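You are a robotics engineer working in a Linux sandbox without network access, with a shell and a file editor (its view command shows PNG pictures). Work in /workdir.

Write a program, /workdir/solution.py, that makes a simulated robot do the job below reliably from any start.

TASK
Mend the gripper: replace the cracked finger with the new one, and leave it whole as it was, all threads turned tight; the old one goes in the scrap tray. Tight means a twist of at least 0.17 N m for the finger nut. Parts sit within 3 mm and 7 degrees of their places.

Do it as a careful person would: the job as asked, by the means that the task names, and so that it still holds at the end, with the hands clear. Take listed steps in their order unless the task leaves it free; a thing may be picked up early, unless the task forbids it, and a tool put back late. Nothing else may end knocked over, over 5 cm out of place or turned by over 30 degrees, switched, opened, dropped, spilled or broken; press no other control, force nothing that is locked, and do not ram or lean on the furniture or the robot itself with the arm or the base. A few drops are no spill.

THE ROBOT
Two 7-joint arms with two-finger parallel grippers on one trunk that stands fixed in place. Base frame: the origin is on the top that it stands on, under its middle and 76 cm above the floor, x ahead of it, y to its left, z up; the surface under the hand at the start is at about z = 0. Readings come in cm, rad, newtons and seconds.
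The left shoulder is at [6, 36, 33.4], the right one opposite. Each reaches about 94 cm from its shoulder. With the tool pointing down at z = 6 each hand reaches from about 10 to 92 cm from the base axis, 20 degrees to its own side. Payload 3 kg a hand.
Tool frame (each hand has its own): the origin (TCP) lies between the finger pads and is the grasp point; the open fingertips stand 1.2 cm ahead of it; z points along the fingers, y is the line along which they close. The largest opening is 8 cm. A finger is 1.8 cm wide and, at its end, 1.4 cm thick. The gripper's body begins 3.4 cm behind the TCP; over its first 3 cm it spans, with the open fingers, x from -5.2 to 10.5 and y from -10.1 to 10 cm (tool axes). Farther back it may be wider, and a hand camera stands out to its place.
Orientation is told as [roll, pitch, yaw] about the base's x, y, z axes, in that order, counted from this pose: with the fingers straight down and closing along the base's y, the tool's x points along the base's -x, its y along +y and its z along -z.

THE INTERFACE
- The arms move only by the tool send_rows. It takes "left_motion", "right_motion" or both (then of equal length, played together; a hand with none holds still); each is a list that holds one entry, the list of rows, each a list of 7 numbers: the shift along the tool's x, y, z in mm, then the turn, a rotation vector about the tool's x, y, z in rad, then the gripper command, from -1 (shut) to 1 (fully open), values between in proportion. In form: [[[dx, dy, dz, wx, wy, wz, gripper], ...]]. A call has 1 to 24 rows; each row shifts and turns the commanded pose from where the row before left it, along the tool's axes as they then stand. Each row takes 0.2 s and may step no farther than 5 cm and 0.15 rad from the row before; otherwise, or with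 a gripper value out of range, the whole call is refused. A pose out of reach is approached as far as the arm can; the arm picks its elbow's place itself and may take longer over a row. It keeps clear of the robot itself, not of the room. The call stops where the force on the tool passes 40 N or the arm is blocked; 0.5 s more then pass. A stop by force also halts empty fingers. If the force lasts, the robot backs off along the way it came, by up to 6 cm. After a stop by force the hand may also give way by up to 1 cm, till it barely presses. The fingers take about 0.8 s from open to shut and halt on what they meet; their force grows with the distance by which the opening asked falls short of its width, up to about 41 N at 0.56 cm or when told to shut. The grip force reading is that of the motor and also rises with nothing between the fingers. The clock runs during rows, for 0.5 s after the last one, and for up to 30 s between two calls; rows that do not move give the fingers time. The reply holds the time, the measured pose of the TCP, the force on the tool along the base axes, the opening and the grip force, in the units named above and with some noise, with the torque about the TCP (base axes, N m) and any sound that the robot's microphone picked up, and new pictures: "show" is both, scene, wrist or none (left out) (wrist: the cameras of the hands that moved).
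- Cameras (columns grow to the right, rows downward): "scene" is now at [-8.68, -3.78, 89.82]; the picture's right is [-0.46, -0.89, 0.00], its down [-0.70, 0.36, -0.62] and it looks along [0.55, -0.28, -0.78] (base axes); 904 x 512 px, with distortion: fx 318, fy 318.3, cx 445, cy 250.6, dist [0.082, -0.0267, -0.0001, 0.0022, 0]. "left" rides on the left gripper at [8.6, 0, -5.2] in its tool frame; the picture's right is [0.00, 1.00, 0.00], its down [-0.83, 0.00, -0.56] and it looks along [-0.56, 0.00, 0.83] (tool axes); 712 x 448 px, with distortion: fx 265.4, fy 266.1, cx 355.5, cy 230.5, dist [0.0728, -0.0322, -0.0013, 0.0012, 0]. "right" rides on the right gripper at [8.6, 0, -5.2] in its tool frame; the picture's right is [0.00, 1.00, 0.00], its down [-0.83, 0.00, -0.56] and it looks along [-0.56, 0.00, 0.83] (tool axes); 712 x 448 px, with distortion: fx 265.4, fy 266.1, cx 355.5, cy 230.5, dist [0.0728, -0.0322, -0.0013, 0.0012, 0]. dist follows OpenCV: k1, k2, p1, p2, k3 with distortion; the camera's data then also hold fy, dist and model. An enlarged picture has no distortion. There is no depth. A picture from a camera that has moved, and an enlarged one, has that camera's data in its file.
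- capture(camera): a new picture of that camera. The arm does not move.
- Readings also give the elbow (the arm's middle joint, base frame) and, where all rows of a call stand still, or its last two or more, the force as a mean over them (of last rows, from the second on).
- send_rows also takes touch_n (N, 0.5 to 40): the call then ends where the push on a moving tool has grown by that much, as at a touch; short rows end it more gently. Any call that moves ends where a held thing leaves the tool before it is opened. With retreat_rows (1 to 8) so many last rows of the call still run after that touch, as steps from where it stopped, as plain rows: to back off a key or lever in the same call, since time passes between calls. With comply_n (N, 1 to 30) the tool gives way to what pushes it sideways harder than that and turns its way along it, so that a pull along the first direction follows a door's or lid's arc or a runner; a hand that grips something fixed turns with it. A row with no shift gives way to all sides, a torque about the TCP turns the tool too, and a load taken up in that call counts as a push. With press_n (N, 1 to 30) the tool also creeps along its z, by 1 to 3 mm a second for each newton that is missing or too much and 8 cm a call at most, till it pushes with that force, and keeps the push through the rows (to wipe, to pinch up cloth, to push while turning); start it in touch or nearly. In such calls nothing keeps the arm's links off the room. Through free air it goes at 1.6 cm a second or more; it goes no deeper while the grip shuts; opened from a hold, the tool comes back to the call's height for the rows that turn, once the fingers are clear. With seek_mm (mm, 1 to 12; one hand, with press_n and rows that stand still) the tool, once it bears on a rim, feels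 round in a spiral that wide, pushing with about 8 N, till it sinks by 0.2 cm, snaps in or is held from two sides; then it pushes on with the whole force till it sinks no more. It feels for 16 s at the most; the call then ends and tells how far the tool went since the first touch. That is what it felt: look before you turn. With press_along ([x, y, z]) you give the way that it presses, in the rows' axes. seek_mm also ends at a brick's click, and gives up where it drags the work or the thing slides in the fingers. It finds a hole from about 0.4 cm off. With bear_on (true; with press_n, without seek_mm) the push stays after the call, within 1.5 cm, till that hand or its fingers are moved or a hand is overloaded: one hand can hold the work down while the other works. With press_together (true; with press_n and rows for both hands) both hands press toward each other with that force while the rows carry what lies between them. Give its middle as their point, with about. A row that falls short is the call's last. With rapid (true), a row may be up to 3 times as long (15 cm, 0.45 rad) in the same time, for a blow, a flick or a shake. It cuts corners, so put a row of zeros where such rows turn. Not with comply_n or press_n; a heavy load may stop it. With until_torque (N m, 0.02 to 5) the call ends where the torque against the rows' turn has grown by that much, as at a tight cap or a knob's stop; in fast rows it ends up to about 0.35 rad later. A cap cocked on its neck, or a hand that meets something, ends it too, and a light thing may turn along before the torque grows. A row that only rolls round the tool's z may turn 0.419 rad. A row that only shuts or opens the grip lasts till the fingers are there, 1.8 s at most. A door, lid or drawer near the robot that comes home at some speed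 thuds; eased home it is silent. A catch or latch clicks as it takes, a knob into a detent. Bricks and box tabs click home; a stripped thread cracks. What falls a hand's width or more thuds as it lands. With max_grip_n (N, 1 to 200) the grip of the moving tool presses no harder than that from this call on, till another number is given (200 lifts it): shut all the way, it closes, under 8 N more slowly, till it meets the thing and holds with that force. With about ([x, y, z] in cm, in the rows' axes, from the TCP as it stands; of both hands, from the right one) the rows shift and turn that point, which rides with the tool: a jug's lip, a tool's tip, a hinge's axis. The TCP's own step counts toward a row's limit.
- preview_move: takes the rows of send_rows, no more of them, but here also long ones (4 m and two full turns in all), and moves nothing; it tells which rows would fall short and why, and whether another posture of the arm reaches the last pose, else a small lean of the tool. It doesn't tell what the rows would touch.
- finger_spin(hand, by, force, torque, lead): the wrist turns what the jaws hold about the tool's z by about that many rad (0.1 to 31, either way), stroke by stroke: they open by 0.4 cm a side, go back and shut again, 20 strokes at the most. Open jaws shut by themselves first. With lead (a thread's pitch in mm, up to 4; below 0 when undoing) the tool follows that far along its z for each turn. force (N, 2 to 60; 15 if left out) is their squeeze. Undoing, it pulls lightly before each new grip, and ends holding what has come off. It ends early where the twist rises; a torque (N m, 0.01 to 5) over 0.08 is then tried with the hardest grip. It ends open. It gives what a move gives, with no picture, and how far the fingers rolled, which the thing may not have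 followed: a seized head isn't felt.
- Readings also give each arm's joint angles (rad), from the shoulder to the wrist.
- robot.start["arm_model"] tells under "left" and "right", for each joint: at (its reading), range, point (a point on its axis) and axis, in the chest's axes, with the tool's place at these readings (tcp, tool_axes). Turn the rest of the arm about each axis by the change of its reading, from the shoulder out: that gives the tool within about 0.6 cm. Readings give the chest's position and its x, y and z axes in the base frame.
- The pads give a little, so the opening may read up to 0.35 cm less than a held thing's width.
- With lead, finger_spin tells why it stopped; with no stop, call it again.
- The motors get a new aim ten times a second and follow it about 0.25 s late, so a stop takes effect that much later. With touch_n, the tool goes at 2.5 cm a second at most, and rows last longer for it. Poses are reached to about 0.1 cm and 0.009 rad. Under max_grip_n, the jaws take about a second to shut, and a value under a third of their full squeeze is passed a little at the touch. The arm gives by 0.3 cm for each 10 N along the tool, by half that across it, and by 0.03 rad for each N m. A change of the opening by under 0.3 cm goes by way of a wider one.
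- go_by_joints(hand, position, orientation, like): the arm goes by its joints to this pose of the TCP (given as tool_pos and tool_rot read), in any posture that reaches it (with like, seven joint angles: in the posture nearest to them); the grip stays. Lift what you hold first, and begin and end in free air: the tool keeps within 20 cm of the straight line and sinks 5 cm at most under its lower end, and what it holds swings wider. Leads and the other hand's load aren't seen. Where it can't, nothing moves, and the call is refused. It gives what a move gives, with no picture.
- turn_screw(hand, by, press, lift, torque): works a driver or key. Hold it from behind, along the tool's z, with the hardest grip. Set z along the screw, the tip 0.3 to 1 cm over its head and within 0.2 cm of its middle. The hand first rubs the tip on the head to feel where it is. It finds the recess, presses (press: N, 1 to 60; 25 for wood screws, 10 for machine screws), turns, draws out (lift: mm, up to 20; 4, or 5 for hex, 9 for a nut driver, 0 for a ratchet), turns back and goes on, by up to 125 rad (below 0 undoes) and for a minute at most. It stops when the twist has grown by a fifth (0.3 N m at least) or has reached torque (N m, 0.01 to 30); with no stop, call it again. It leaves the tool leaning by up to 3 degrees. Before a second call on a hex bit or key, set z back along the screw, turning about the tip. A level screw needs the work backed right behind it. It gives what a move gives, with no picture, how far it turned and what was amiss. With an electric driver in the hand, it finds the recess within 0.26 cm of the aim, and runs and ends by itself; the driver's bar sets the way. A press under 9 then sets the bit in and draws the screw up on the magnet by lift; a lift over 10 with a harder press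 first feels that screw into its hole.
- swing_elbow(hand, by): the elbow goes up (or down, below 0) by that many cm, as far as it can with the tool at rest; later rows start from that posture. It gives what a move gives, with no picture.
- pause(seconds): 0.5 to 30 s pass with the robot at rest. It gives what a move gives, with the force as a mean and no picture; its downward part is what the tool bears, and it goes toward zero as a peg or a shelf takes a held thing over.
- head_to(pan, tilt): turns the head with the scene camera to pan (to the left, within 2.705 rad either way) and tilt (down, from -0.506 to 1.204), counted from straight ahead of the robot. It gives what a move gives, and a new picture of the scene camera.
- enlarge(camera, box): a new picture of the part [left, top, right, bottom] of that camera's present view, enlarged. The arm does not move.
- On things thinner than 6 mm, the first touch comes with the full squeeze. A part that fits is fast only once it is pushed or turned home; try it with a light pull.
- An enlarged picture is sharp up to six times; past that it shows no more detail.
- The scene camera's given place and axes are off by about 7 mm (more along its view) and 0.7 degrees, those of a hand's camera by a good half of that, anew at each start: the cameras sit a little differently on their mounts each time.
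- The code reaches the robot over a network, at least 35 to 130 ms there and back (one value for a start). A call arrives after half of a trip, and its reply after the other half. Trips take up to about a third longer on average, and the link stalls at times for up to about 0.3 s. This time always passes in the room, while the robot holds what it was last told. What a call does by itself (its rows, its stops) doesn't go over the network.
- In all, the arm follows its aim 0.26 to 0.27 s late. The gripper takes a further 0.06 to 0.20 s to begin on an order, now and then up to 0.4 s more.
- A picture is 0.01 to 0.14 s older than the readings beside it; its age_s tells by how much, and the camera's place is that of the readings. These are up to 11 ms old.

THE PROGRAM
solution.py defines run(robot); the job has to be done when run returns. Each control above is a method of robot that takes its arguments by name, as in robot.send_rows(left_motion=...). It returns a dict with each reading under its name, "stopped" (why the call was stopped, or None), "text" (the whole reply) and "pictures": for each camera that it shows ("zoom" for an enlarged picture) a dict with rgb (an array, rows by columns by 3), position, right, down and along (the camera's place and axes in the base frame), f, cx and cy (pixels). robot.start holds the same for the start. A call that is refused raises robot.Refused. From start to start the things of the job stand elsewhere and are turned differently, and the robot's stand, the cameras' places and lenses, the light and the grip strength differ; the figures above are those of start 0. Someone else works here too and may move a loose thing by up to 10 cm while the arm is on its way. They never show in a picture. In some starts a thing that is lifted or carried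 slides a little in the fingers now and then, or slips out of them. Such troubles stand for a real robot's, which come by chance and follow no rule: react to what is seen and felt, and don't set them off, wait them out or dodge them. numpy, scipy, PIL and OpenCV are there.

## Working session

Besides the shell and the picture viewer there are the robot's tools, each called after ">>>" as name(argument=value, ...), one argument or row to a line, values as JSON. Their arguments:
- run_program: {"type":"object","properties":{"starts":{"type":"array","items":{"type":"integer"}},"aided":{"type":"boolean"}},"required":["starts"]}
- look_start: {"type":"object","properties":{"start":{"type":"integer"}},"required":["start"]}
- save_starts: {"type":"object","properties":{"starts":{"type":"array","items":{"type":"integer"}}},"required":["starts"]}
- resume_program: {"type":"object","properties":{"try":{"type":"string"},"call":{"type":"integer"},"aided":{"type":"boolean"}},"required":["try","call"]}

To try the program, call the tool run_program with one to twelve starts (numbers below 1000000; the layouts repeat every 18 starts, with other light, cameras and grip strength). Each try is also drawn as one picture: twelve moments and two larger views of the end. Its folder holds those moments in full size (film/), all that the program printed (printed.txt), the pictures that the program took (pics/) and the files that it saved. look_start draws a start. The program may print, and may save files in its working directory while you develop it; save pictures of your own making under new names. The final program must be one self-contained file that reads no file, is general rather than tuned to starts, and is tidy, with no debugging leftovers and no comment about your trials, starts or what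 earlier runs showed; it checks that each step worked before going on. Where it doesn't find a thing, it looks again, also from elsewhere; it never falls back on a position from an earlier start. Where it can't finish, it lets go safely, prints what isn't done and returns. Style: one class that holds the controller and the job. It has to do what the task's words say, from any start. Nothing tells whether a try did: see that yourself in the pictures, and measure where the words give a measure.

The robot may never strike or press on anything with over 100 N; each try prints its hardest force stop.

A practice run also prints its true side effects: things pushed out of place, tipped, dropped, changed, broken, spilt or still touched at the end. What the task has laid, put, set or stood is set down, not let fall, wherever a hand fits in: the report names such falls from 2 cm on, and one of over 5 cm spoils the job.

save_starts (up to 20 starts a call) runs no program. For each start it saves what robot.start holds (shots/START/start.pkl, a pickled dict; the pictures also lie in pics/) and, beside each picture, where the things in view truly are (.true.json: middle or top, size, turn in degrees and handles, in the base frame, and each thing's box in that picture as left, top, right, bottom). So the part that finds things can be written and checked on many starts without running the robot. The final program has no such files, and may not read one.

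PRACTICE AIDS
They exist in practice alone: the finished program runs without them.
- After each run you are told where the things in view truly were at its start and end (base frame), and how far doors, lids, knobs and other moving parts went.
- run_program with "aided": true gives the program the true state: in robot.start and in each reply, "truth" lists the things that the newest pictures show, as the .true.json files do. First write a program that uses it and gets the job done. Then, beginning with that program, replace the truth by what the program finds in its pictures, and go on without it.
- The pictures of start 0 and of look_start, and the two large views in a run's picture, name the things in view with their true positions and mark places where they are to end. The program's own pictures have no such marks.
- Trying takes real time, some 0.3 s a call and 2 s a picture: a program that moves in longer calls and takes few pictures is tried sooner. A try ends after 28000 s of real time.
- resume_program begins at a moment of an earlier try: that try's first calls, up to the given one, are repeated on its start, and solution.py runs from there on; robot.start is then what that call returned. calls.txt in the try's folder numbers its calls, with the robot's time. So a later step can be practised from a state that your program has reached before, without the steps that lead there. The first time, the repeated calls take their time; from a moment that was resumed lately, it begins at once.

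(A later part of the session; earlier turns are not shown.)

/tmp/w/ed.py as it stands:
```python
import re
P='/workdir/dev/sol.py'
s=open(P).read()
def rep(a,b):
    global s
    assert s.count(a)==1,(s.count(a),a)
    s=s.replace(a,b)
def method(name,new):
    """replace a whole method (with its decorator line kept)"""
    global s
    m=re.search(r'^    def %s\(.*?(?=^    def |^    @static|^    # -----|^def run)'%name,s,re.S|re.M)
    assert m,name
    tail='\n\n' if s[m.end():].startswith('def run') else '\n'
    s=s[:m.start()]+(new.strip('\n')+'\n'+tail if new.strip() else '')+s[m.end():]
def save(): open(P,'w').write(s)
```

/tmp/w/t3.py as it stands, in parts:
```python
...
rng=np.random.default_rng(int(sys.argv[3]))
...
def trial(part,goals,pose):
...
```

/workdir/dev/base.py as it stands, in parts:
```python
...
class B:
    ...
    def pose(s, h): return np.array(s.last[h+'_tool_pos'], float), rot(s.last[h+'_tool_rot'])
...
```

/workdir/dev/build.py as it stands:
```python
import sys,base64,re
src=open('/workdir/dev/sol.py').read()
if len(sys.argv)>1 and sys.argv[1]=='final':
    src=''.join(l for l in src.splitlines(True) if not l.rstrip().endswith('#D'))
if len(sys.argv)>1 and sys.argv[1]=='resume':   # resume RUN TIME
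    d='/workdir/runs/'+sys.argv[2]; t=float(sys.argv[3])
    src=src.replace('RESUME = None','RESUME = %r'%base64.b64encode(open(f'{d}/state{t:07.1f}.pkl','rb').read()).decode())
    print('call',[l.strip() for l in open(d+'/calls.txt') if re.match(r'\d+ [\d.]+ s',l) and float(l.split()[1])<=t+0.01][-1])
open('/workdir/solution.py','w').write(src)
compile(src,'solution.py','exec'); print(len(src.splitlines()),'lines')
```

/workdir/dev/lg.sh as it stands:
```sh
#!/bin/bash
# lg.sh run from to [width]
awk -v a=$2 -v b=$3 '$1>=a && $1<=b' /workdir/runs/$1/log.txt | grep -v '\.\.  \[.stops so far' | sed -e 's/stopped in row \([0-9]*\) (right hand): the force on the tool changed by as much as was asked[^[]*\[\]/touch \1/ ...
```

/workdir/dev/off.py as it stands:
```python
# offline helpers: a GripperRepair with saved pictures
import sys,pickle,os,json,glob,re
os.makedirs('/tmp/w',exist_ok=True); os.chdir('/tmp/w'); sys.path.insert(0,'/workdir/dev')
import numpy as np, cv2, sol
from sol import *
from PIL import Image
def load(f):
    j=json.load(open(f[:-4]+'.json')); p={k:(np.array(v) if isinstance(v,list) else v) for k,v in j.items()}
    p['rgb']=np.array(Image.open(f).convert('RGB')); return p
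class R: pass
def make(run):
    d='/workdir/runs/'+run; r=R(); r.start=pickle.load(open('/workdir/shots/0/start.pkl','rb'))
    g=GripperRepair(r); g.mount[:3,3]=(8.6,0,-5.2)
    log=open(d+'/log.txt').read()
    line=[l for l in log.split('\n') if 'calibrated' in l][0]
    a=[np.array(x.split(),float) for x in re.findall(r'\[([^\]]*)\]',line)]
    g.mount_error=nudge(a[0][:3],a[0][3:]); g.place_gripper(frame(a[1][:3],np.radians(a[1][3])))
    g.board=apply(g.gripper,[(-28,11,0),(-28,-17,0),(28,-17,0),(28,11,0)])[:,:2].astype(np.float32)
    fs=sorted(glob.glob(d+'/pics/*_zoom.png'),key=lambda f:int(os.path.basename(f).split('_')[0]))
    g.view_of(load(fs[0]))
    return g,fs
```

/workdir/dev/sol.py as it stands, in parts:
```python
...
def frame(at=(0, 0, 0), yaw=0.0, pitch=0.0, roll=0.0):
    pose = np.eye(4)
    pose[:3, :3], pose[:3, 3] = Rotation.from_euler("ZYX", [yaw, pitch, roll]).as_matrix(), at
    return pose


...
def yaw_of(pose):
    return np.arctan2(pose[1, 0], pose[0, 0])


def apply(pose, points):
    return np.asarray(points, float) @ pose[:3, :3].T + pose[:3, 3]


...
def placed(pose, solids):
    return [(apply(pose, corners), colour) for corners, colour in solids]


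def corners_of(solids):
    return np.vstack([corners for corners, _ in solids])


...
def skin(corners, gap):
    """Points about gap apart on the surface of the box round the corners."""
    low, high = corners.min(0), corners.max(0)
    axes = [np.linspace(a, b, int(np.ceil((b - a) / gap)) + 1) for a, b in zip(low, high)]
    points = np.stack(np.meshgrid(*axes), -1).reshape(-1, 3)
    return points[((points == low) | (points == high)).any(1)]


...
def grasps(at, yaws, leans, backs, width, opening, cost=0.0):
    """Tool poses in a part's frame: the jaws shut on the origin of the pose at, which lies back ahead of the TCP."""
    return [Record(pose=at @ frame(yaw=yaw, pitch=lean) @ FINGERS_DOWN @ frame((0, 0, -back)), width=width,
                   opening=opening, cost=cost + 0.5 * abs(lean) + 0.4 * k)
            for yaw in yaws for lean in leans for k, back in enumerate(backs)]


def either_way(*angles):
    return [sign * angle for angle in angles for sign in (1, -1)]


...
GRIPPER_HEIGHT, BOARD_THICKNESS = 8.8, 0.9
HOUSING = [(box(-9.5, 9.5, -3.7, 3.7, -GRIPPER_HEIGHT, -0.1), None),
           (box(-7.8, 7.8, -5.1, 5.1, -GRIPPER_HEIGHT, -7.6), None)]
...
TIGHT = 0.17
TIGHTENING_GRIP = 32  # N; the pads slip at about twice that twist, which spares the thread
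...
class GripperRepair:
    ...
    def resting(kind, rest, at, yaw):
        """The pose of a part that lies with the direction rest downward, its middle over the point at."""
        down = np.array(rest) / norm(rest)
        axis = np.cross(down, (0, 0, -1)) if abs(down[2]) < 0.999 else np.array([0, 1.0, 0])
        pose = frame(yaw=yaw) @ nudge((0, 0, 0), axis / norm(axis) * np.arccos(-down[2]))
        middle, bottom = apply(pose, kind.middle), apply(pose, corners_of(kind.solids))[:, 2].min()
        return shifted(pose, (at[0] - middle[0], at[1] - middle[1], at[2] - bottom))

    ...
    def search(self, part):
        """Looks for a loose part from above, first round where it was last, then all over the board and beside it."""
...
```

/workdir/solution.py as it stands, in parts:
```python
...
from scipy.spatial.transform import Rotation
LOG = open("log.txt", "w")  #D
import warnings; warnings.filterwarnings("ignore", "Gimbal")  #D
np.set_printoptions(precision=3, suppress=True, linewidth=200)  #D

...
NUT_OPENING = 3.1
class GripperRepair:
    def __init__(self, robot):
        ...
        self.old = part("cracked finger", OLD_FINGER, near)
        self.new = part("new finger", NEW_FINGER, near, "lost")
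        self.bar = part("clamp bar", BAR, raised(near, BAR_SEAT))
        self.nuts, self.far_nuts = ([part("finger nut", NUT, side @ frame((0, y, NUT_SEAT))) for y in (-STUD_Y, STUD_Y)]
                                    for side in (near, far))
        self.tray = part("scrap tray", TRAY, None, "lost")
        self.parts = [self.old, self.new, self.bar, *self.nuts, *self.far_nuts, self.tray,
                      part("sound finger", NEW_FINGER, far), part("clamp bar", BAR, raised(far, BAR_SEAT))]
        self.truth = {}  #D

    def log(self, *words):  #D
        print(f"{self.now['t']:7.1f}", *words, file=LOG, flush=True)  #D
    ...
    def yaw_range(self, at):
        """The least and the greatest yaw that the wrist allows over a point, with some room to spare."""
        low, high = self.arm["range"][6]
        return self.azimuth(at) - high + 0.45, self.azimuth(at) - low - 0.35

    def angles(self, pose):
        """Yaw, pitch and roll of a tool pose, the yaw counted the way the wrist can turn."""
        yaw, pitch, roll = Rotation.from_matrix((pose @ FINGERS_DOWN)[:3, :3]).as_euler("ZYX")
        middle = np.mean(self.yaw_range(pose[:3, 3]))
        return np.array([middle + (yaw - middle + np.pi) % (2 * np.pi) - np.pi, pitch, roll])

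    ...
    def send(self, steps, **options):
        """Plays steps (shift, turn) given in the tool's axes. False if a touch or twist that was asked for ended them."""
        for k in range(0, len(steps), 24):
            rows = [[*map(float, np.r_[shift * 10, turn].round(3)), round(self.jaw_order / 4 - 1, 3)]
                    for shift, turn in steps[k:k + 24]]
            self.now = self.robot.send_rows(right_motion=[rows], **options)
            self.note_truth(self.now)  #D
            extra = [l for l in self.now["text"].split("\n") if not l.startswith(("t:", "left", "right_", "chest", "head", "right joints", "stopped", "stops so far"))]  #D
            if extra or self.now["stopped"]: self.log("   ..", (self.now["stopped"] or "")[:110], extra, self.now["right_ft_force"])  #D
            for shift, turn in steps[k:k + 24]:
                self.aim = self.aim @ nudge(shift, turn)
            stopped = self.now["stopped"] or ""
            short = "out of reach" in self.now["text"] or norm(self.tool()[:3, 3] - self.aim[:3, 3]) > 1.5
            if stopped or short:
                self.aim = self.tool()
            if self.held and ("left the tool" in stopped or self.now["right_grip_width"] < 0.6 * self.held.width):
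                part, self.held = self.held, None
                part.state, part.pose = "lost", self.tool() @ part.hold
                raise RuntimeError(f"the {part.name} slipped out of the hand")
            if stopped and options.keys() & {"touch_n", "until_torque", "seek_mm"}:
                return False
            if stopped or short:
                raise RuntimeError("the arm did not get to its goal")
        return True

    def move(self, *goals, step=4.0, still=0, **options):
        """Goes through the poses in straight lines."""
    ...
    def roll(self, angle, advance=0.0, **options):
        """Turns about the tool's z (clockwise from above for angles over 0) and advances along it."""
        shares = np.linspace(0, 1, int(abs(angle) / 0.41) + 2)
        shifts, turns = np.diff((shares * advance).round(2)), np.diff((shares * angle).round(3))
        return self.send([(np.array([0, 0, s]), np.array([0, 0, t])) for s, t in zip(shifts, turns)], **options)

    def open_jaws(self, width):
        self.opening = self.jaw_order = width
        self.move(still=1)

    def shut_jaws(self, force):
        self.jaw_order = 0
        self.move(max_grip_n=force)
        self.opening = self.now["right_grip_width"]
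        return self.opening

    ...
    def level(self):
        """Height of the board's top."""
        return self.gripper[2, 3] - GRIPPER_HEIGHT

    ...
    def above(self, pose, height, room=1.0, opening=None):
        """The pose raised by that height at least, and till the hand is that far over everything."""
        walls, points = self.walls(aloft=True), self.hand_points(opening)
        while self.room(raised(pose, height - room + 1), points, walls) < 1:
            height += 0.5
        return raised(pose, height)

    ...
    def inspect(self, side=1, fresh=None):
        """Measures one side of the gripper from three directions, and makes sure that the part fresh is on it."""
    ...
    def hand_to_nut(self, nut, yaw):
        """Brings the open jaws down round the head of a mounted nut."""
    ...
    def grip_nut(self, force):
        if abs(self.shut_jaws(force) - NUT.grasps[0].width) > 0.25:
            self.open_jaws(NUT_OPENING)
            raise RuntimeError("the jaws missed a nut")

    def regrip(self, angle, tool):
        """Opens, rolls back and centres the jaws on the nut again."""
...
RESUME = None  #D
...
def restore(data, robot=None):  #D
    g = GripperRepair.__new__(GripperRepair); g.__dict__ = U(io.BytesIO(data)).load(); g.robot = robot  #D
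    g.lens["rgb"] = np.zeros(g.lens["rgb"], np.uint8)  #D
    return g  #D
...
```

```bash
cd /workdir && for d in runs/018_start* runs/021_start*; do echo -n "$(basename $d) max=$(grep 'shut cracked finger' $d/log.txt | head -1 | awk '{print $6}') : "; grep '   tighten ' $d/log.txt | head -4 | python3 -c "
import sys,re
for l in sys.stdin:
    t=eval(re.search(r'\[[^\]]*\]',l).group(0))[2:]; print(f'n{len(t)} pk{max(t):.2f}',end=' | ')
print()"; done; grep '   tighten ' runs/021_start{0,8,16,17}/log.txt | cut -d: -f2- | cut -c1-200
```

```text
018_start1 max=34.3 : n4 pk0.34 | n7 pk0.32 | n5 pk0.39 | n5 pk0.42 | 
018_start11 max= : 
018_start12 max= : 
018_start13 max=44.0 : n16 pk0.27 | n16 pk0.25 | n3 pk0.37 | n16 pk0.27 | 
018_start14 max=39.4 : n7 pk0.41 | n4 pk0.44 | n6 pk0.31 | n5 pk0.30 | 
018_start2 max=30.6 : n5 pk0.30 | n5 pk0.34 | n5 pk0.33 | n5 pk0.31 | 
018_start3 max=30.2 : 
018_start4 max=36.9 : n3 pk0.33 | n4 pk0.41 | n5 pk0.29 | n6 pk0.32 | 
018_start5 max=39.3 : n6 pk0.33 | n16 pk0.31 | n16 pk0.28 | n5 pk0.28 | 
018_start6 max= : 
018_start8 max=35.1 : n3 pk0.40 | n4 pk0.32 | n5 pk0.32 | n5 pk0.40 | 
018_start9 max= : 
021_start0 max=41.1 : n7 pk0.40 | n11 pk0.32 | n6 pk0.31 | n4 pk0.37 | 
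021_start10 max=31.0 : n7 pk0.33 | n10 pk0.30 | n5 pk0.27 | n5 pk0.33 | 
021_start11 max=38.8 : n8 pk0.34 | n6 pk0.31 | n5 pk0.35 | n16 pk0.33 | 
021_start12 max=36.9 : 
021_start15 max=33.9 : n8 pk0.29 | n8 pk0.38 | n5 pk0.34 | n7 pk0.38 | 
021_start16 max=39.7 : n16 pk0.27 | n16 pk0.23 | n4 pk0.42 | n16 pk0.31 | 
021_start17 max=40.8 : n6 pk0.36 | n4 pk0.40 | n5 pk0.31 | n5 pk0.33 | 
021_start3 max=29.7 : n16 pk0.28 | n15 pk0.36 | n16 pk0.36 | n16 pk0.30 | 
021_start6 max=23.7 : n5 pk0.30 | n8 pk0.28 | n16 pk0.30 | n12 pk0.32 | 
021_start7 max=20.9 : n16 pk0.22 | n16 pk0.23 | n16 pk0.31 | n16 pk0.27 | 
021_start8 max=35.4 : n4 pk0.34 | n4 pk0.37 | n6 pk0.30 | n5 pk0.37 | 
021_start9 max=23.3 : n16 pk0.28 | n4 pk0.33 | n16 pk0.31 | n16 pk0.34 | 
  946.5    tighten 32 29.8 [0, 0, 0.12, 0.13, 0.08, 0.19, 0.2, 0.23, 0.4] [4.3, -1.2, 0.0]
  965.7    tighten 32 30.4 [0, 0, 0.04, 0.11, 0.16, 0.27, 0.26, 0.19, 0.17, 0.15, 0.25, 0.32, 0.29] [5.2, 1.2, 0.2]
  999.2    tighten 32 29.9 [0, 0, 0.09, 0.12, 0.22, 0.18, 0.31, 0.29] [1.7, 1.6, 0.2]
 1011.4    tighten 32 31.3 [0, 0, 0.09, 0.22, 0.2, 0.37] [-0.6, 0.1, 2.7]
  913.5    tighten 32 35.4 [0, 0, 0.19, 0.24, 0.24, 0.34] [0.6, -0.3, -0.6]
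  925.8    tighten 32 35.4 [0, 0, 0.07, 0.18, 0.24, 0.37] [3.4, -0.1, 0.6]
  957.3    tighten 32 35.0 [0, 0, 0.07, 0.16, 0.17, 0.28, 0.29, 0.3] [2.2, -1.1, 0.1]
  970.8    tighten 32 35.2 [0, 0, 0.08, 0.15, 0.26, 0.37, 0.23] [0.7, -0.2, 0.0]
  935.5    tighten 32 27.0 [0, 0, 0.2, 0.2, 0.22, 0.17, 0.11, 0.14, 0.22, 0.23, 0.12, 0.14, 0.11, 0.27, 0.2, 0.2, 0.16, 0.09] [-0.8, -0.6, 1.2]
  952.2    tighten 32 26.6 [0, 0, 0.05, 0.21, 0.22, 0.22, 0.16, 0.1, 0.2, 0.21, 0.19, 0.17, 0.1, 0.19, 0.23, 0.15, 0.17, 0.11] [2.0, -1.7, 0.0]
  959.6    tighten 200 44.4 [0, 0, 0.11, 0.23, 0.42, 0.36] [2.8, 2.0, 0.7]
  984.1    tighten 32 27.5 [0, 0, 0.13, 0.16, 0.18, 0.24, 0.3, 0.21, 0.15, 0.07, 0.24, 0.24, 0.15, 0.15, 0.06, 0.17, 0.31, 0.18] [1.3, 0.5, 0.3]
 1001.9    tighten 32 26.9 [0, 0, 0.22, 0.12, 0.11, 0.14, 0.26, 0.16, 0.2, 0.13, 0.18, 0.22, 0.17, 0.15, 0.17, 0.2, 0.25, 0.22] [0.7, -1.0, -0.6]
 1007.9    tighten 200 44.9 [0, 0, 0.4, 0.34, 0.19] [1.5, -0.3, -0.4]
 1045.7    tighten 32 27.3 [0, 0, 0.17, 0.14, 0.15, 0.24, 0.22, 0.19, 0.15, 0.02, 0.2, 0.17, 0.16, 0.1, 0.09, 0.16, 0.23, 0.21] [2.5, -1.7, 0.7]
 1062.4    tighten 32 27.2 [0, 0, 0.16, 0.15, 0.08, 0.17, 0.27, 0.25, 0.15, 0.09, 0.18, 0.3, 0.19, 0.11, 0.06, 0.2, 0.28, 0.27] [3.4, -0.8, 0.5]
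 1072.6    tighten 200 44.7 [0, 0, 0.42, 0.27, 0.17, 0.19, 0.21, 0.25, 0.3, 0.22] [3.6, -0.2, -0.3]
 1095.9    tighten 32 27.4 [0, 0, 0.11, 0.16, 0.24, 0.33, 0.18, 0.13, 0.09, 0.19, 0.28, 0.14, 0.17, 0.02, 0.15, 0.23, 0.19, 0.22] [0.6, 0.1, 0.5]
 1112.6    tighten 32 26.8 [0, 0, 0.17, 0.12, 0.12, 0.3, 0.18, 0.13, 0.15, 0.07, 0.2, 0.19, 0.18, 0.16, 0.18, 0.28, 0.2, 0.12] [0.0, -1.8, 0.7]
 1121.0    tighten 200 45.3 [0, 0, 0.21, 0.22, 0.15, 0.27, 0.38, 0.34] [0.6, -0.1, 0.6]
  957.8    tighten 32 29.0 [0, 0, 0.2, 0.14, 0.19, 0.2, 0.24, 0.36] [-4.4, -0.6, 1.9]
  972.1    tighten 32 30.0 [0, 0, 0.11, 0.29, 0.23, 0.4] [-5.2, -0.8, 1.7]
 1002.4    tighten 32 32.1 [0, 0, 0.11, 0.15, 0.22, 0.3, 0.31] [0.6, 0.3, -1.1]
 1016.5    tighten 32 29.2 [0, 0, 0.1, 0.12, 0.31, 0.33, 0.26] [-0.8, 0.1, 0.7]
```

View /workdir/runs/021_start12/film.png

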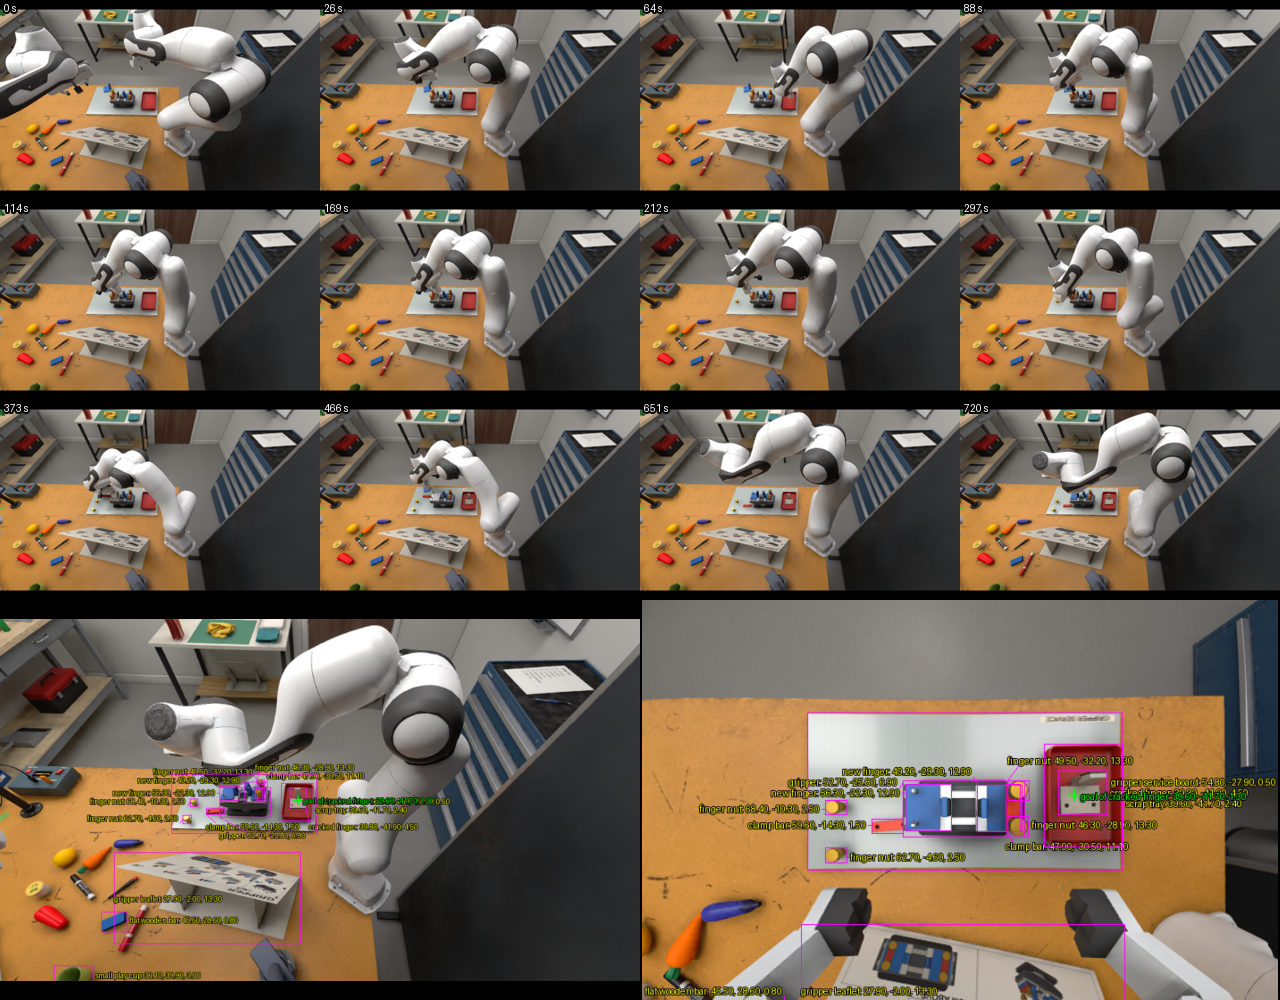

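```bash
cd /workdir && cat > /tmp/w/exp1.py <<'EOF'

def run(robot):
    g = restore(base64.b64decode(RESUME), robot)
    def yaw(nut):
        r = robot.enlarge(camera="right", box=[250, 200, 460, 400])
        c = [(norm(np.subtract(x["centre"][:2], nut.pose[:2, 3])), x["yaw"], x["centre"][2]) for x in r.get("truth", []) if x["name"] == "finger nut" and "centre" in x]
        return min(c)[1:] if c and min(c)[0] < 1.5 else None
    g.inspect(-1)
    nut = g.far_nuts[0]
    tool = g.hand_to_nut(nut, np.mean(g.yaw_range(nut.pose[:3, 3])) + 1.5)
    g.log("free", [robot.pause(seconds=0.5)["right_ft_torque"][2] for _ in range(4)], [robot.pause(seconds=3)["right_ft_torque"][2] for _ in range(3)], yaw(nut))
    g.grip_nut(200)
    g.log("gripped", g.now["right_gripper_force"], g.now["right_ft_torque"], yaw(nut))
    for k in range(20):
        g.roll(0.04)
        a = g.now["right_ft_torque"][2]
        r = robot.pause(seconds=1.0)
        g.log("step", k, a, r["right_ft_torque"][2], round(np.degrees(g.angles(g.tool())[0]), 1), r["right_grip_width"], r["right_gripper_force"], yaw(nut))
    for limit in (0.2, 0.24, 0.28, 0.32):
        g.regrip(g.angles(g.tool())[0] - np.mean(g.yaw_range(nut.pose[:3, 3])) - 1.5, tool)
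        g.grip_nut(200)
        y0 = g.angles(g.tool())[0]
        free = g.send([(np.zeros(3), np.array([0, 0, 0.04]))] * 24, until_torque=limit)
        g.log("limit", limit, free, round(y0 - g.angles(g.tool())[0], 2), g.now["right_ft_torque"], g.now["stopped"], yaw(nut))
    for speed in (0.15, 0.4):
        g.regrip(g.angles(g.tool())[0] - np.mean(g.yaw_range(nut.pose[:3, 3])) - 1.5, tool)
        g.grip_nut(200)
        y0 = g.angles(g.tool())[0]
        free = g.send([(np.zeros(3), np.array([0, 0, speed]))] * int(2.4 / speed), until_torque=0.3)
        g.log("speed", speed, free, round(y0 - g.angles(g.tool())[0], 2), g.now["right_ft_torque"], g.now["stopped"], yaw(nut))
    g.open_jaws(NUT_OPENING); g.move(g.above(g.aim, 3))
    nut = g.far_nuts[1]
    tool = g.hand_to_nut(nut, np.mean(g.yaw_range(nut.pose[:3, 3])))
    g.log("before spin", yaw(nut))
    for torque in (0.17, 0.2, 0.25):
        g.now = robot.finger_spin(hand="right", by=3.0, force=20, torque=torque, lead=1.0)
        g.aim = g.tool()
        g.log("spin", torque, yaw(nut), [l for l in g.now["text"].split("\n") if not l.startswith(("t:", "left", "right_j", "right_e", "chest", "head"))])
    g.open_jaws(NUT_OPENING); g.move(g.above(g.aim, 3))
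EOF
python3 dev/build.py resume 021_start7 892.1 && cat /tmp/w/exp1.py >> solution.py
```

```text
call 560 892.1 s send_rows
1455 lines
```

>>> resume_program(
  try="021_start7",
  call=560,
  aided=true,
)

```text
start 7: the program ran to its end; ended at 1105 s after 138 calls; force stops 0; side effects: none; picture: runs/022_start7/film.png
truly, at the start (base frame, cm): new finger middle [65.8, -17.9, 4.1], turned 147.0 degrees; clamp bar middle [57.5, -21.1, 11.1], turned 45.0 degrees; new finger middle [49.1, -29.4, 12.9], turned -135.0 degrees; clamp bar middle [47.9, -30.6, 11.1], turned 45.0 degrees; finger nut middle [59.1, -22.6, 13.3], turned 45.0 degrees; finger nut middle [55.9, -19.4, 13.3], turned 45.0 degrees; finger nut middle [49.5, -32.3, 13.3], turned 45.0 degrees; finger nut middle [46.2, -29.0, 13.3], turned 45.0 degrees; cracked finger middle [56.2, -22.3, 12.9], turned 45.0 degrees; scrap tray top [39.6, -41.7, 1.3], turned 45.0 degrees; scrap tray middle [39.6, -41.7, 2.4], turned 45.0 degrees; gripper leaflet middle [22.4, -5.6, 13.3], turned 41.0 degrees; gripper middle [52.7, -25.8, 6.9], turned 45.0 degrees; gripper service board middle [54.8, -27.9, 0.5], turned 45.0 degrees
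truly, at the end (base frame, cm): new finger middle [56.0, -22.2, 12.9], turned 46.0 degrees; clamp bar middle [57.2, -21.0, 11.1], turned -134.0 degrees; new finger middle [49.0, -29.4, 12.9], turned -134.0 degrees; clamp bar middle [47.7, -30.7, 11.1], turned 46.0 degrees; finger nut middle [58.9, -22.5, 13.3], turned 123.0 degrees; finger nut middle [55.6, -19.3, 13.3], turned 116.0 degrees; finger nut middle [49.4, -32.3, 13.3], turned 30.0 degrees; finger nut middle [46.1, -29.1, 13.3], turned 28.0 degrees; cracked finger middle [39.4, -41.8, 4.5], turned 135.0 degrees; scrap tray top [39.5, -41.8, 1.3], turned 45.0 degrees; gripper middle [52.5, -25.8, 6.9], turned 46.0 degrees; gripper service board middle [54.7, -28.0, 0.5], turned 45.0 degrees; scrap tray middle [39.5, -41.8, 2.4], turned 45.0 degrees; gripper leaflet middle [22.4, -5.6, 13.3], turned 41.0 degrees; flat wooden bar middle [45.5, 28.6, 0.8], turned 72.0 degrees; small play cup middle [36.1, 39.9, 3.0], turned 45.0 degrees
```

```bash
cd /workdir && grep -v "TRUE\|approach" runs/022_start7/log.txt | sed 's/np.float64//g' | cut -c1-520; grep -A3 "tighten 32" runs/021_start7/log.txt | grep TRUE | head
```

```text
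  901.7   inspect -1 [ 0.013  0.085  0.033 -0.004] support 0.67 [-0.   -0.   -0.01 -0.    0.    0.    0.01  0.    0.    0.02  0.01  0.   -0.   -0.01  0.02 -0.  ]
  901.7    POSTURE [1.473, -0.777, -1.358, 2.557, -0.927, 1.031, -2.264]
  912.8    straightened [0.141, 0.194, -0.017, 1.682, 0.005, 1.271, -0.003] None
  923.2 free [0.0, -0.02, 0.05, -0.02] [-0.02, -0.01, -0.03] (46.0, 13.3)
  939.8 gripped 21.1 [0.03, -0.04, 0.04] (46.0, 13.3)
  940.7 step 0 0.11 0.02 141.8 2.29 21.1 (44.0, 13.3)
  943.4 step 1 0.16 0.05 139.5 2.29 20.8 (41.0, 13.3)
  946.0 step 2 0.16 0.07 137.2 2.29 21.1 (39.0, 13.3)
  948.5 step 3 0.23 0.09 135.2 2.29 20.8 (37.0, 13.3)
  951.1 step 4 0.31 0.09 132.6 2.29 20.5 (35.0, 13.3)
  953.7 step 5 0.2 0.08 130.3 2.29 21.2 (34.0, 13.3)
  956.3 step 6 0.19 0.08 128.2 2.31 20.9 (34.0, 13.3)
  958.8 step 7 0.13 0.05 125.8 2.31 20.8 (34.0, 13.3)
  961.4 step 8 0.13 0.11 123.5 2.29 21.0 (34.0, 13.3)
  964.0 step 9 0.12 0.06 121.3 2.29 20.9 (33.0, 13.3)
  966.6 step 10 0.1 0.05 119.0 2.29 21.1 (33.0, 13.3)
  969.2 step 11 0.1 0.04 116.4 2.29 21.1 (33.0, 13.3)
  971.8 step 12 0.12 0.02 114.1 2.29 20.9 (33.0, 13.3)
  974.4 step 13 0.17 0.08 112.0 2.29 21.1 (33.0, 13.3)
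  976.9 step 14 0.2 0.09 109.9 2.29 20.9 (33.0, 13.3)
  979.5 step 15 0.23 0.03 107.5 2.29 21.2 (33.0, 13.3)
  982.1 step 16 0.2 0.13 105.1 2.3 21.0 (32.0, 13.3)
  984.7 step 17 0.13 0.08 103.1 2.31 20.8 (32.0, 13.3)
  987.2 step 18 0.22 0.07 100.8 2.31 21.3 (32.0, 13.3)
  989.8 step 19 0.15 0.05 98.3 2.31 21.1 (32.0, 13.3)
  997.2    .. stopped in row 6 (right hand): the torque grew by the amount asked; the commanded pose is now the measured one [] [-0.5, -0.3, 0.6]
  997.2 limit 0.2 False 0.19 [0.0, 0.02, -0.1] stopped in row 6 (right hand): the torque grew by the amount asked; the commanded pose is now the measured one (32.0, 13.3)
 1003.1    .. stopped in row 7 (right hand): the torque grew by the amount asked; the commanded pose is now the measured one [] [-0.5, 0.1, -0.4]
 1003.1 limit 0.24 False 0.26 [0.04, -0.06, -0.1] stopped in row 7 (right hand): the torque grew by the amount asked; the commanded pose is now the measured one (32.0, 13.3)
 1015.4 limit 0.28 True 0.95 [0.04, -0.06, 0.06] None (30.0, 13.3)
 1026.5 limit 0.32 True 0.96 [-0.05, 0.02, 0.06] None (29.0, 13.3)
 1036.2 speed 0.15 True 2.4 [0.18, 0.03, 0.07] None (28.0, 13.3)
 1042.1 speed 0.4 True 2.0 [0.11, 0.09, 0.12] None (28.0, 13.3)
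 1052.6 before spin (46.0, 13.3)
 1064.0 spin 0.17 (34.0, 13.3) ['right_tool_pos: [49.47, -32.2, 14.65]', 'right_tool_rot: [0.0, 0.0, 0.773]', 'right_ft_force: [-0.2, 0.4, -0.8]', 'right_mean force: [-0.14, -0.02, 0.08]', 'right_ft_torque: [-0.01, 0.02, -0.02]', 'right_grip_width: 3.6', 'right_gripper_force: 0.1', 'fingers rolled: 0.035', 'strokes: 2', 'stopped: the twist at the wrist rose to the torque asked for']
 1075.4 spin 0.2 (33.0, 13.3) ['right_tool_pos: [49.49, -32.2, 14.64]', 'right_tool_rot: [0.0, 0.002, 0.709]', 'right_ft_force: [0.8, -0.7, 0.3]', 'right_mean force: [-0.1, -0.04, 0.09]', 'right_ft_torque: [0.0, 0.0, -0.06]', 'right_grip_width: 3.6', 'right_gripper_force: 0.0', 'fingers rolled: 0.017', 'strokes: 2', 'stopped: the twist at the wrist rose to the torque asked for']
 1103.0 spin 0.25 (30.0, 13.3) ['right_tool_pos: [49.39, -32.27, 14.57]', 'right_tool_rot: [0.0, 0.0, -0.782]', 'right_ft_force: [-0.8, 0.4, 0.1]', 'right_mean force: [-0.11, -0.22, -0.2]', 'right_ft_torque: [-0.02, 0.04, 0.02]', 'right_grip_width: 3.6', 'right_gripper_force: 0.0', 'fingers rolled: 3.002', 'strokes: 4']
  954.0       TRUE clamp bar (57.2, -20.9, 11.1, -134.0, 0)
```

```bash
cd /workdir && for s in 0 3 6 8 9 10 11 15 16 17; do echo "== $s"; grep "TROUBLE\|FOUND\|seek\|POSTURE" runs/021_start$s/log.txt | sed 's/np.float64//g' | cut -c1-130 | grep -v "scrap tray" | tail -n +2; echo -n "slide: "; grep "slide_on" runs/021_start$s/log.txt | awk '{printf "%s:%s ", $4, $(NF>0?0:0)~/x/?"":""}' | head -c 200; echo; done
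```

```text
== 0
  421.7    POSTURE [0.888, -0.049, -1.136, 2.857, -0.185, 0.29, -2.426]
  460.9 TROUBLE put on the new finger the new finger is no longer where it was
  479.2   FOUND new finger loose [ 56.77 -38.65   2.95] [ 54.98 -38.56   0.74 177.58   0.12  -0.26]
slide: finger: bar: nut: nut: 
== 3
  416.5    POSTURE [0.738, -0.031, -0.972, 2.85, -0.122, 0.302, -2.456]
  987.4    POSTURE [1.155, -0.349, -1.066, 2.609, -0.454, 0.756, -2.595]
slide: finger: bar: nut: nut: 
== 6
  368.3   FOUND clamp bar loose [ 57.7  -20.99  12.71] [ 57.7  -20.99  12.11  44.72  -0.06   0.15]
  368.3 TROUBLE take off the clamp bar the clamp bar sticks on the studs
  381.0 TROUBLE take off the clamp bar the clamp bar is no longer where it was
  397.9   FOUND clamp bar mounted [ 57.82 -21.08  11.03] [ 57.83 -21.09  10.43  44.46  -0.01  -0.7 ]
  517.2 TROUBLE put on the new finger the new finger slipped out of the hand
  539.1   FOUND new finger loose [ 65.27 -10.94   3.  ] [ 65.14 -12.74   0.8  -94.29  -0.07   0.21]
  587.5    POSTURE [1.309, 0.162, -1.058, 2.407, 0.255, 0.648, 0.86]
slide: finger: bar: bar: nut: nut: nut: 
== 8
  422.1    POSTURE [0.955, -0.063, -1.22, 2.857, -0.244, 0.284, -2.396]
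slide: finger: bar: bar: nut: nut: 
== 9
  321.6 TROUBLE take off the finger nut the finger nut slipped out of the hand
  342.7   FOUND finger nut loose [ 71.01 -27.33   2.65] [ 71.01 -27.34   0.85  27.97  -0.04  -0.16]
  465.2    POSTURE [1.271, -0.271, -1.653, 2.798, -0.674, 0.414, -2.108]
slide: finger: bar: nut: nut: 
== 10
  415.6    POSTURE [0.845, 0.0, -1.061, 2.847, -0.04, 0.286, -2.532]
slide: finger: bar: nut: nut: 
== 11
  445.4    POSTURE [1.21, -0.162, -1.543, 2.827, -0.501, 0.335, -2.222]
  773.8    POSTURE [1.19, 0.215, -0.909, 2.238, 0.234, 0.784, 1.105]
slide: finger: bar: nut: nut: nut: 
== 15
  197.1 TROUBLE take off the finger nut the finger nut slipped out of the hand
  215.6   FOUND finger nut loose [ 66.34 -23.1    2.11] [ 64.67 -22.56   1.69  -8.41  76.46   9.32]
  611.6    POSTURE [1.648, 0.857, -1.494, 2.173, 0.981, 1.134, 0.613]
  726.9    seek finger nut left 0.06 [0.3, -0.2, 0.4] [-0.01 -0.08]
slide: finger: bar: nut: nut: nut: nut: 
== 16
  422.9    POSTURE [1.141, 0.021, -1.337, 2.84, 0.038, 0.291, -2.599]
slide: finger: bar: nut: nut: 
== 17
  432.2    POSTURE [0.712, -0.01, -0.935, 2.829, 0.002, 0.33, -2.588]
  494.4    POSTURE [-0.592, 0.307, 0.904, 2.169, -0.415, 1.093, -3.346]
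  773.3    POSTURE [1.501, 0.407, -1.25, 2.217, 0.52, 0.859, 0.897]
slide: finger: bar: nut: nut: 
```

```bash
cd /workdir && dev/lg.sh 021_start6 350 420 210 | head -40; echo; dev/lg.sh 021_start15 660 790 190 | grep -v "shows\|stroke" | head -50
```

```text
 360.8 approach 3 [ 0.01 0. -0. ] q3 0.093
 362.6 shut clamp bar 6.55 23.9 [-2.4, 1.5, 0.3]
 364.7 .. touch 7 [-0.7, 3.9, -0.2]
 365.6 .. touch 2 [-0.5, 4.4, -0.4]
 368.3 FOUND clamp bar loose [ 57.7 -20.99 12.71] [ 57.7 -20.99 12.11 44.72 -0.06 0.15]
 368.3 TROUBLE take off the clamp bar the clamp bar sticks on the studs
 368.3 STEP take off the clamp bar
 374.8 shows new finger 0.82
 374.8 shows clamp bar 0.56
 374.8 shows finger nut 0.81
 374.8 shows finger nut 0.81
 374.8 shows scrap tray 0.91
 374.8 plan clamp bar 2.91 grasp [ 0.25 0. 1.8 0. 28.65 0. ] 6.56 tool [ 57.88 -20.82 13.91 44.81 28.59 0.17]
 381.0 refine clamp bar [ 57.31 -20.83 12.11 44.65 -0.07 0.15] mid [ 57.31 -20.84 12.71] tilt 0 moved [-0.39 0.16 -0. 0. -0. -0. ] support 0.29
 381.0 TROUBLE take off the clamp bar the clamp bar is no longer where it was
 381.0 STEP take off the clamp bar
 386.7 search clamp bar []
 389.6 search clamp bar [((0.79), ([ 57.9, -21.1, 11. ]))]
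 397.9 guesses [(0.82), (0.8)]
 397.9 refine clamp bar [ 57.83 -21.09 10.43 44.46 -0.01 -0.7 ] mid [ 57.82 -21.08 11.03] tilt 1 moved [ 0.07 -0.26 0.49 -0.01 0.24 -0.01] support 0.92
 397.9 shows clamp bar 0.81
 397.9 shows clamp bar 0.86
 397.9 refine clamp bar [ 57.42 -21.47 11.23 -134.42 69.13 -178.87] mid [ 57.82 -21.08 11.02] tilt 111 moved [ 0.06 -0.22 0.5 -0.01 0.1 -0. ] support 0.85
 397.9 shows clamp bar 0.8
 397.9 shows clamp bar 0.85
 397.9 confirm clamp bar 0.86
 397.9 FOUND clamp bar mounted [ 57.82 -21.08 11.03] [ 57.83 -21.09 10.43 44.46 -0.01 -0.7 ]
 409.3 inspect 1 [ 0.019 -0.062 0.018 0.001] support 0.77 [ 0.05 -0.05 0.02 -0.01 0.02 -0.06 0.02 -0. ]
 409.3 fresh clamp bar [ 0.02 -0.06 0.02 -0.1 0. 0. ] 0.81
 409.3 plan clamp bar 2.76 grasp [ -0.25 0. 1.67 0. -11.46 0. ] 6.56 tool [ 57.97 -20.91 12.17 -135.41 -11.46 0. ]

 664.1 inspect 1 [-0.04 -0.014 0.009 -0.001] support 0.81 [ 0.11 -0. 0.01 -0. 0.02 -0.09 0.05 0.01]
 664.1 fresh clamp bar [ 0.02 -0.09 0.05 0.36 0. 0. ] 0.76
 664.1 STEP put on the finger nut
 680.1 inspect 1 [ 0.007 0.009 -0.015 0.003] support 0.83 [ 0.11 0. -0. -0. 0.02 -0.09 0. 0. ]
 680.1 plan finger nut 2.01 grasp [ -0.32 0. 2.86 0. -45.84 0. ] 2.3 tool [ 74.92 -19.59 2.67 -44.47 28.96 -0.2 ]
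 684.2 refine finger nut [ 73.14 -17.68 1.59 -45.05 74.79 -0.68] mid [ 74.38 -18.89 2.06] tilt 75 moved [ 0.14 0.04 -0.01 0. -0. -0. ] support 0.7
 691.1 approach 3 [ 0.05 -0.03 -0.05] q3 0.024
 693.0 shut finger nut 2.27 20.6 [0.2, 0.3, -0.7]
 698.5 TRUE finger nut (65.1, -21.9, 14.0, 111.0, 43)
 701.8 TRUE finger nut (59.1, -22.5, 16.8, 170.0, 15)
 702.8 hold finger nut [-0.04 0.01 0.25 0.06 10.31 -0.05] support 0.49 w 2.27
 702.8 hold finger nut [-1.03 0.02 0.86 -0.16 33.07 0.01] support 0.49 w 2.27
 702.8 carry finger nut goal [ 59.12 -22.46 12.31 135.34 0. 0. ] tool [ 59.51 -22.84 15.28 135.46 -56.14 -0.15]
 704.8 TRUE finger nut (59.1, -22.5, 17.0, 169.0, 5)
 706.2 TRUE finger nut (59.1, -22.5, 15.7, 169.0, 5)
 707.2 TRUE finger nut (59.2, -22.5, 15.3, 169.0, 5)
 709.2 TRUE finger nut (59.1, -22.5, 14.8, 169.0, 5)
 710.2 approach 4 [-0.01 -0.01 -0.03] q3 0.705
 711.6 TRUE finger nut (59.1, -22.4, 14.4, 169.0, 5)
 711.6 .. touch 4 [0.0, -0.4, -1.4]
 711.6 slide_on finger nut [0. 0.] left 0.41 of 0.5 [0.0, -0.4, -1.4] [-0.05 0.03]
 715.5 hold finger nut [-0.09 0.01 0.3 -0.01 11.94 0. ] support 0.57 w 2.27
 715.5 hold finger nut [-1.05 0.03 0.85 0.22 22. -0.19] support 0.54 w 2.27
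 715.5 carry finger nut goal [ 59.12 -22.46 12.31 135.34 0. 0. ] tool [ 59.57 -22.9 15.25 135.32 -57.78 0.02]
 721.3 approach 3 [-0.02 0.01 0.03] q3 0.707
 722.7 .. touch 4 [-1.4, -0.6, -1.3]
 722.7 slide_on finger nut [0. 0.] left 0.44 of 0.5 [-1.4, -0.6, -1.3] [-0.05 0.01]
 726.9 .. stopped in row 2 (right hand): it sank and bears again, or is held from two sides; the commanded pose is now t ['the right tool went since the first touch: [0.0, 0.0, 0.0]'] [0.3, 
 726.9 seek finger nut left 0.06 [0.3, -0.2, 0.4] [-0.01 -0.08]
 740.2 inspect 1 [ 0.005 0.009 -0.003 0.001] support 0.8 [ 0.1 -0. 0. -0. 0.01 -0.09 -0.01 0. -0.02 0.01 0.08 0. ]
 740.2 fresh finger nut [-0.02 0.01 0.78 0. 0. 0. ] 0.7
 756.0 approach 5 [-0.03 0. 0.05] q3 0.895
```

```bash
cd /workdir && python3 - <<'EOF'
exec(open('/tmp/w/ed.py').read())
method('all_grasps','''
    def all_grasps(self, part):
        """A part's own grasps, and rough ones from every side, in which it will turn as the jaws shut."""
        middle, found = apply(part.pose, part.kind.middle), list(part.kind.grasps)
        for yaw in yaw_of(part.pose) + np.arange(24) * np.pi / 12:
            corners = apply(inv(frame(middle, yaw)) @ part.pose, corners_of(part.kind.solids))
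            length, opening = abs(corners[:, 0]).max(), 2 * abs(corners[:, 1]).max() + 1
            for aside in [0] + either_way(length - 1) * int(length > opening) if opening <= 8 else ():
                found += grasps(inv(part.pose) @ frame(middle, yaw) @ frame((aside, 0, 0)), [0],
                                (0, *either_way(0.25, 0.45), -0.65, -0.85), (0.6, 1.0), None, opening, opening + abs(aside))
        return found
''')
method('tighten','''
    def tighten(self, nut):
        """Turns a nut on in short steps till the twist that it resists with is well over the one asked for.

        Where the pads slip before that, the twist peaks as they ride over the knurl, and those peaks have to do.
        """
        tool, twists = self.hand_to_nut(nut, np.mean(self.yaw_range(nut.pose[:3, 3])) + 0.8), [0] * 32
        for force, margin in ((TIGHTENING_GRIP, 1.5), (TIGHTENING_GRIP, 1.35), (200, 1.35), (200, 1.2), (200, 1.05)):
            self.grip_nut(force)
            for _ in range(16):
                self.roll(0.08)
                twists.append(self.now["right_ft_torque"][2])
                firm = np.mean(twists[-3:]) > 1.5 * TIGHT and min(twists[-3:]) > TIGHT
                if firm:
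                    break
            self.log("   tighten", force, self.now["right_gripper_force"], twists[-16:], round(np.percentile(twists[-32:], 87), 2))  #D
            if firm or np.percentile(twists[-32:], 87) > margin * TIGHT:
                self.open_jaws(NUT_OPENING)
                self.move(self.above(self.aim, 3))
                return
            self.regrip(-16 * 0.08, tool)
        raise RuntimeError("a nut does not come tight")
''')
save()
EOF
cat > /tmp/w/t5.py <<'EOF'
# Monte Carlo: a part that was moved next to the housing
import sys; args=sys.argv[1:]; sys.argv=['x','1','018_start3',args[0]]
exec(open('/tmp/w/t3.py').read().split("if __name__")[0])
name=args[1]
part,goals={'new':(g.new,g.seats),'bar':(g.bar,g.seats),'nut':(g.nuts[0],g.seats),'lnut':(g.nuts[0],g.seats)}[name]
if name!='new': g.new.state,g.new.pose='mounted',g.gripper@g.new.seat
if 'nut' in name: g.bar.state='mounted'
shapes=[cv2.convexHull(apply(inv(g.gripper),c)[:,:2].astype(np.float32)) for c,_ in placed(g.gripper,HOUSING)]
n=0
while n<int(args[2]):
    u,v,yaw=rng.uniform(-3,17),rng.uniform(-12,11),rng.uniform(0,6.28)
    pose=g.resting(part.kind,part.kind.rests[name=='lnut'],apply(g.gripper,(u,v,-GRIPPER_HEIGHT)),yaw+yaw_of(g.gripper))
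    pts=np.vstack([apply(inv(g.gripper)@pose,skin(c,0.5)) for c,_ in part.kind.solids])[:,:2]
    gap=min(-cv2.pointPolygonTest(sh,tuple(map(float,p)),True) for sh in shapes for p in pts)
    if not 0.2<gap<4: continue
    n+=1
    print(name,f'u{u:.1f} v{v:.1f} yaw{np.degrees(yaw):.0f} gap{gap:.1f}',trial(part,goals,pose),flush=True)
EOF
(timeout 560 python3 /tmp/w/t5.py 1 bar 20; ) > /tmp/w/a.txt 2>&1 &
(timeout 280 python3 /tmp/w/t5.py 1 new 20; timeout 280 python3 /tmp/w/t5.py 1 nut 20)  > /tmp/w/b.txt 2>&1; wait; sort -k1,1 -k5 /tmp/w/a.txt /tmp/w/b.txt | paste - - 
```

```text
bar u12.2 v1.7 yaw330 gap0.3 S-FAIL(6s)	bar u8.9 v-6.0 yaw302 gap0.5 D(0s)
bar u6.1 v-8.9 yaw145 gap0.6 D(0s)	bar u12.5 v2.1 yaw330 gap0.6 S-FAIL(6s)
bar u-0.8 v-7.3 yaw102 gap0.7 D(0s)	bar u11.4 v7.2 yaw101 gap0.8 SD(6s)
bar u7.3 v-9.3 yaw224 gap1.3 SD(5s)	bar u8.7 v7.3 yaw261 gap1.5 S-FAIL(6s)
bar u14.3 v2.5 yaw292 gap1.5 SD(5s)	bar u13.6 v-2.6 yaw198 gap2.2 D(0s)
bar u0.8 v-10.1 yaw308 gap2.3 D(0s)	bar u7.2 v9.9 yaw52 gap2.5 S-FAIL(6s)
bar u10.8 v-7.9 yaw143 gap2.7 D(0s)	bar u14.9 v-2.3 yaw212 gap2.9 D(0s)
bar u12.7 v-7.6 yaw289 gap3.1 D(0s)	bar u13.8 v-3.0 yaw351 gap3.3 D(0s)
bar u16.3 v-2.8 yaw106 gap3.4 D(0s)	bar u14.2 v8.2 yaw170 gap3.6 D(0s)
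bar u11.0 v-9.0 yaw135 gap3.9 D(0s)	bar u16.4 v5.8 yaw285 gap4.0 SD(5s)
new u10.8 v-7.9 yaw143 gap0.4 D(0s)	new u11.4 v7.2 yaw101 gap0.7 D(0s)
new u7.3 v-9.3 yaw224 gap0.8 D(0s)	new u13.8 v-3.0 yaw351 gap0.9 D(0s)
new u14.9 v-2.3 yaw212 gap0.9 D(0s)	new u14.3 v2.5 yaw292 gap1.2 D(0s)
new u11.0 v-9.0 yaw135 gap1.5 D(0s)	new u7.2 v9.9 yaw52 gap1.5 D(0s)
new u12.7 v-7.6 yaw289 gap1.6 D(0s)	new u0.8 v-10.1 yaw308 gap1.7 D(0s)
new u6.9 v10.3 yaw103 gap1.8 D(0s)	new u14.2 v8.2 yaw170 gap2.0 D(0s)
new u1.0 v10.7 yaw273 gap2.2 D(0s)	new u13.5 v8.4 yaw238 gap2.6 D(0s)
new u16.3 v-2.8 yaw106 gap2.7 D(0s)	new u16.0 v-4.8 yaw152 gap3.0 D(0s)
new u16.2 v4.7 yaw195 gap3.5 D(0s)	new u2.5 v-11.8 yaw232 gap3.5 D(0s)
new u13.9 v-9.1 yaw264 gap3.7 D(0s)	new u16.4 v5.8 yaw285 gap4.0 D(0s)
nut u8.9 v-6.0 yaw302 gap0.2 D(1s)	nut u-0.0 v6.9 yaw246 gap0.2 S-FAIL(18s)
nut u6.8 v-7.1 yaw48 gap0.4 D(1s)	nut u11.5 v3.0 yaw155 gap0.5 D(1s)
nut u-0.8 v-7.3 yaw102 gap0.8 D(1s)	nut u12.2 v1.7 yaw330 gap1.1 D(1s)
nut u8.7 v7.3 yaw261 gap1.2 D(1s)	nut u12.5 v2.1 yaw330 gap1.4 D(1s)
nut u2.5 v-8.3 yaw349 gap1.8 D(1s)	nut u6.1 v-8.9 yaw145 gap2.2 D(1s)
nut u11.4 v7.2 yaw101 gap2.4 D(1s)	nut u13.6 v-2.6 yaw198 gap2.6 D(1s)
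nut u7.3 v-9.3 yaw224 gap2.6 D(1s)	nut u10.8 v-7.9 yaw143 gap2.8 D(1s)
nut u7.2 v9.9 yaw52 gap3.1 D(0s)	nut u14.3 v2.5 yaw292 gap3.3 D(1s)
nut u0.8 v-10.1 yaw308 gap3.4 D(0s)	nut u12.7 v-7.6 yaw289 gap3.6 D(0s)
nut u11.0 v-9.0 yaw135 gap3.8 D(1s)	nut u14.9 v-2.3 yaw212 gap3.8 D(1s)
```

```bash
cd /workdir && python3 - <<'EOF'
exec(open('/tmp/w/ed.py').read())
rep('''        for k in range(0, len(steps), 24):
            rows =''','''        if INJECT and self.held and len(steps) > 3 and not options and self.drops < 3 and self.rng.random() < INJECT:  #D
            self.drops += 1; cut = steps[:self.rng.integers(1, len(steps))]; self.send(cut, show="none")  #D
            part, self.held = self.held, None; part.state, part.pose = "lost", self.tool() @ part.hold  #D
            self.log("INJECT", part.name, apply(inv(self.gripper), apply(part.pose, part.kind.middle)).round(1))  #D
            self.open_jaws(min(8, part.width + 1.0)); self.move(still=3); self.shut_jaws(part.kind.force)  #D
            raise RuntimeError(f"the {part.name} was dropped on purpose")  #D
        for k in range(0, len(steps), 24):
            rows =''')
rep('''        self.truth = {}  #D
''','''        self.truth, self.drops, self.rng = {}, 0, np.random.default_rng(int(self.lens["f"] * 1000))  #D
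''')
rep('''LOG = open("log.txt", "w")  #D
''','''LOG = open("log.txt", "w")  #D
INJECT = 0  #D
''')
save()
b=open('/workdir/dev/build.py').read()
b=b.replace("open('/workdir/solution.py','w')","if len(sys.argv)>1 and sys.argv[1]=='inject':\n    src=src.replace('INJECT = 0 ','INJECT = %s '%sys.argv[2])\nopen('/workdir/solution.py','w')")
open('/workdir/dev/build.py','w').write(b)
EOF
cat > /tmp/w/t6.py <<'EOF'
import sys; sys.argv=['x','1','018_start3','1']
exec(open('/tmp/w/t3.py').read().split("if __name__")[0])
g.new.state,g.new.pose='mounted',g.gripper@g.new.seat
print(trial(g.bar,g.seats,frame((59.64,-14.34,g.level()),np.radians(139.3))))
EOF
python3 /tmp/w/t6.py; python3 dev/build.py inject 0.17; grep -n "^INJECT" solution.py
```

```text
SD(6s)
1467 lines
18:INJECT = 0.17  #D
```

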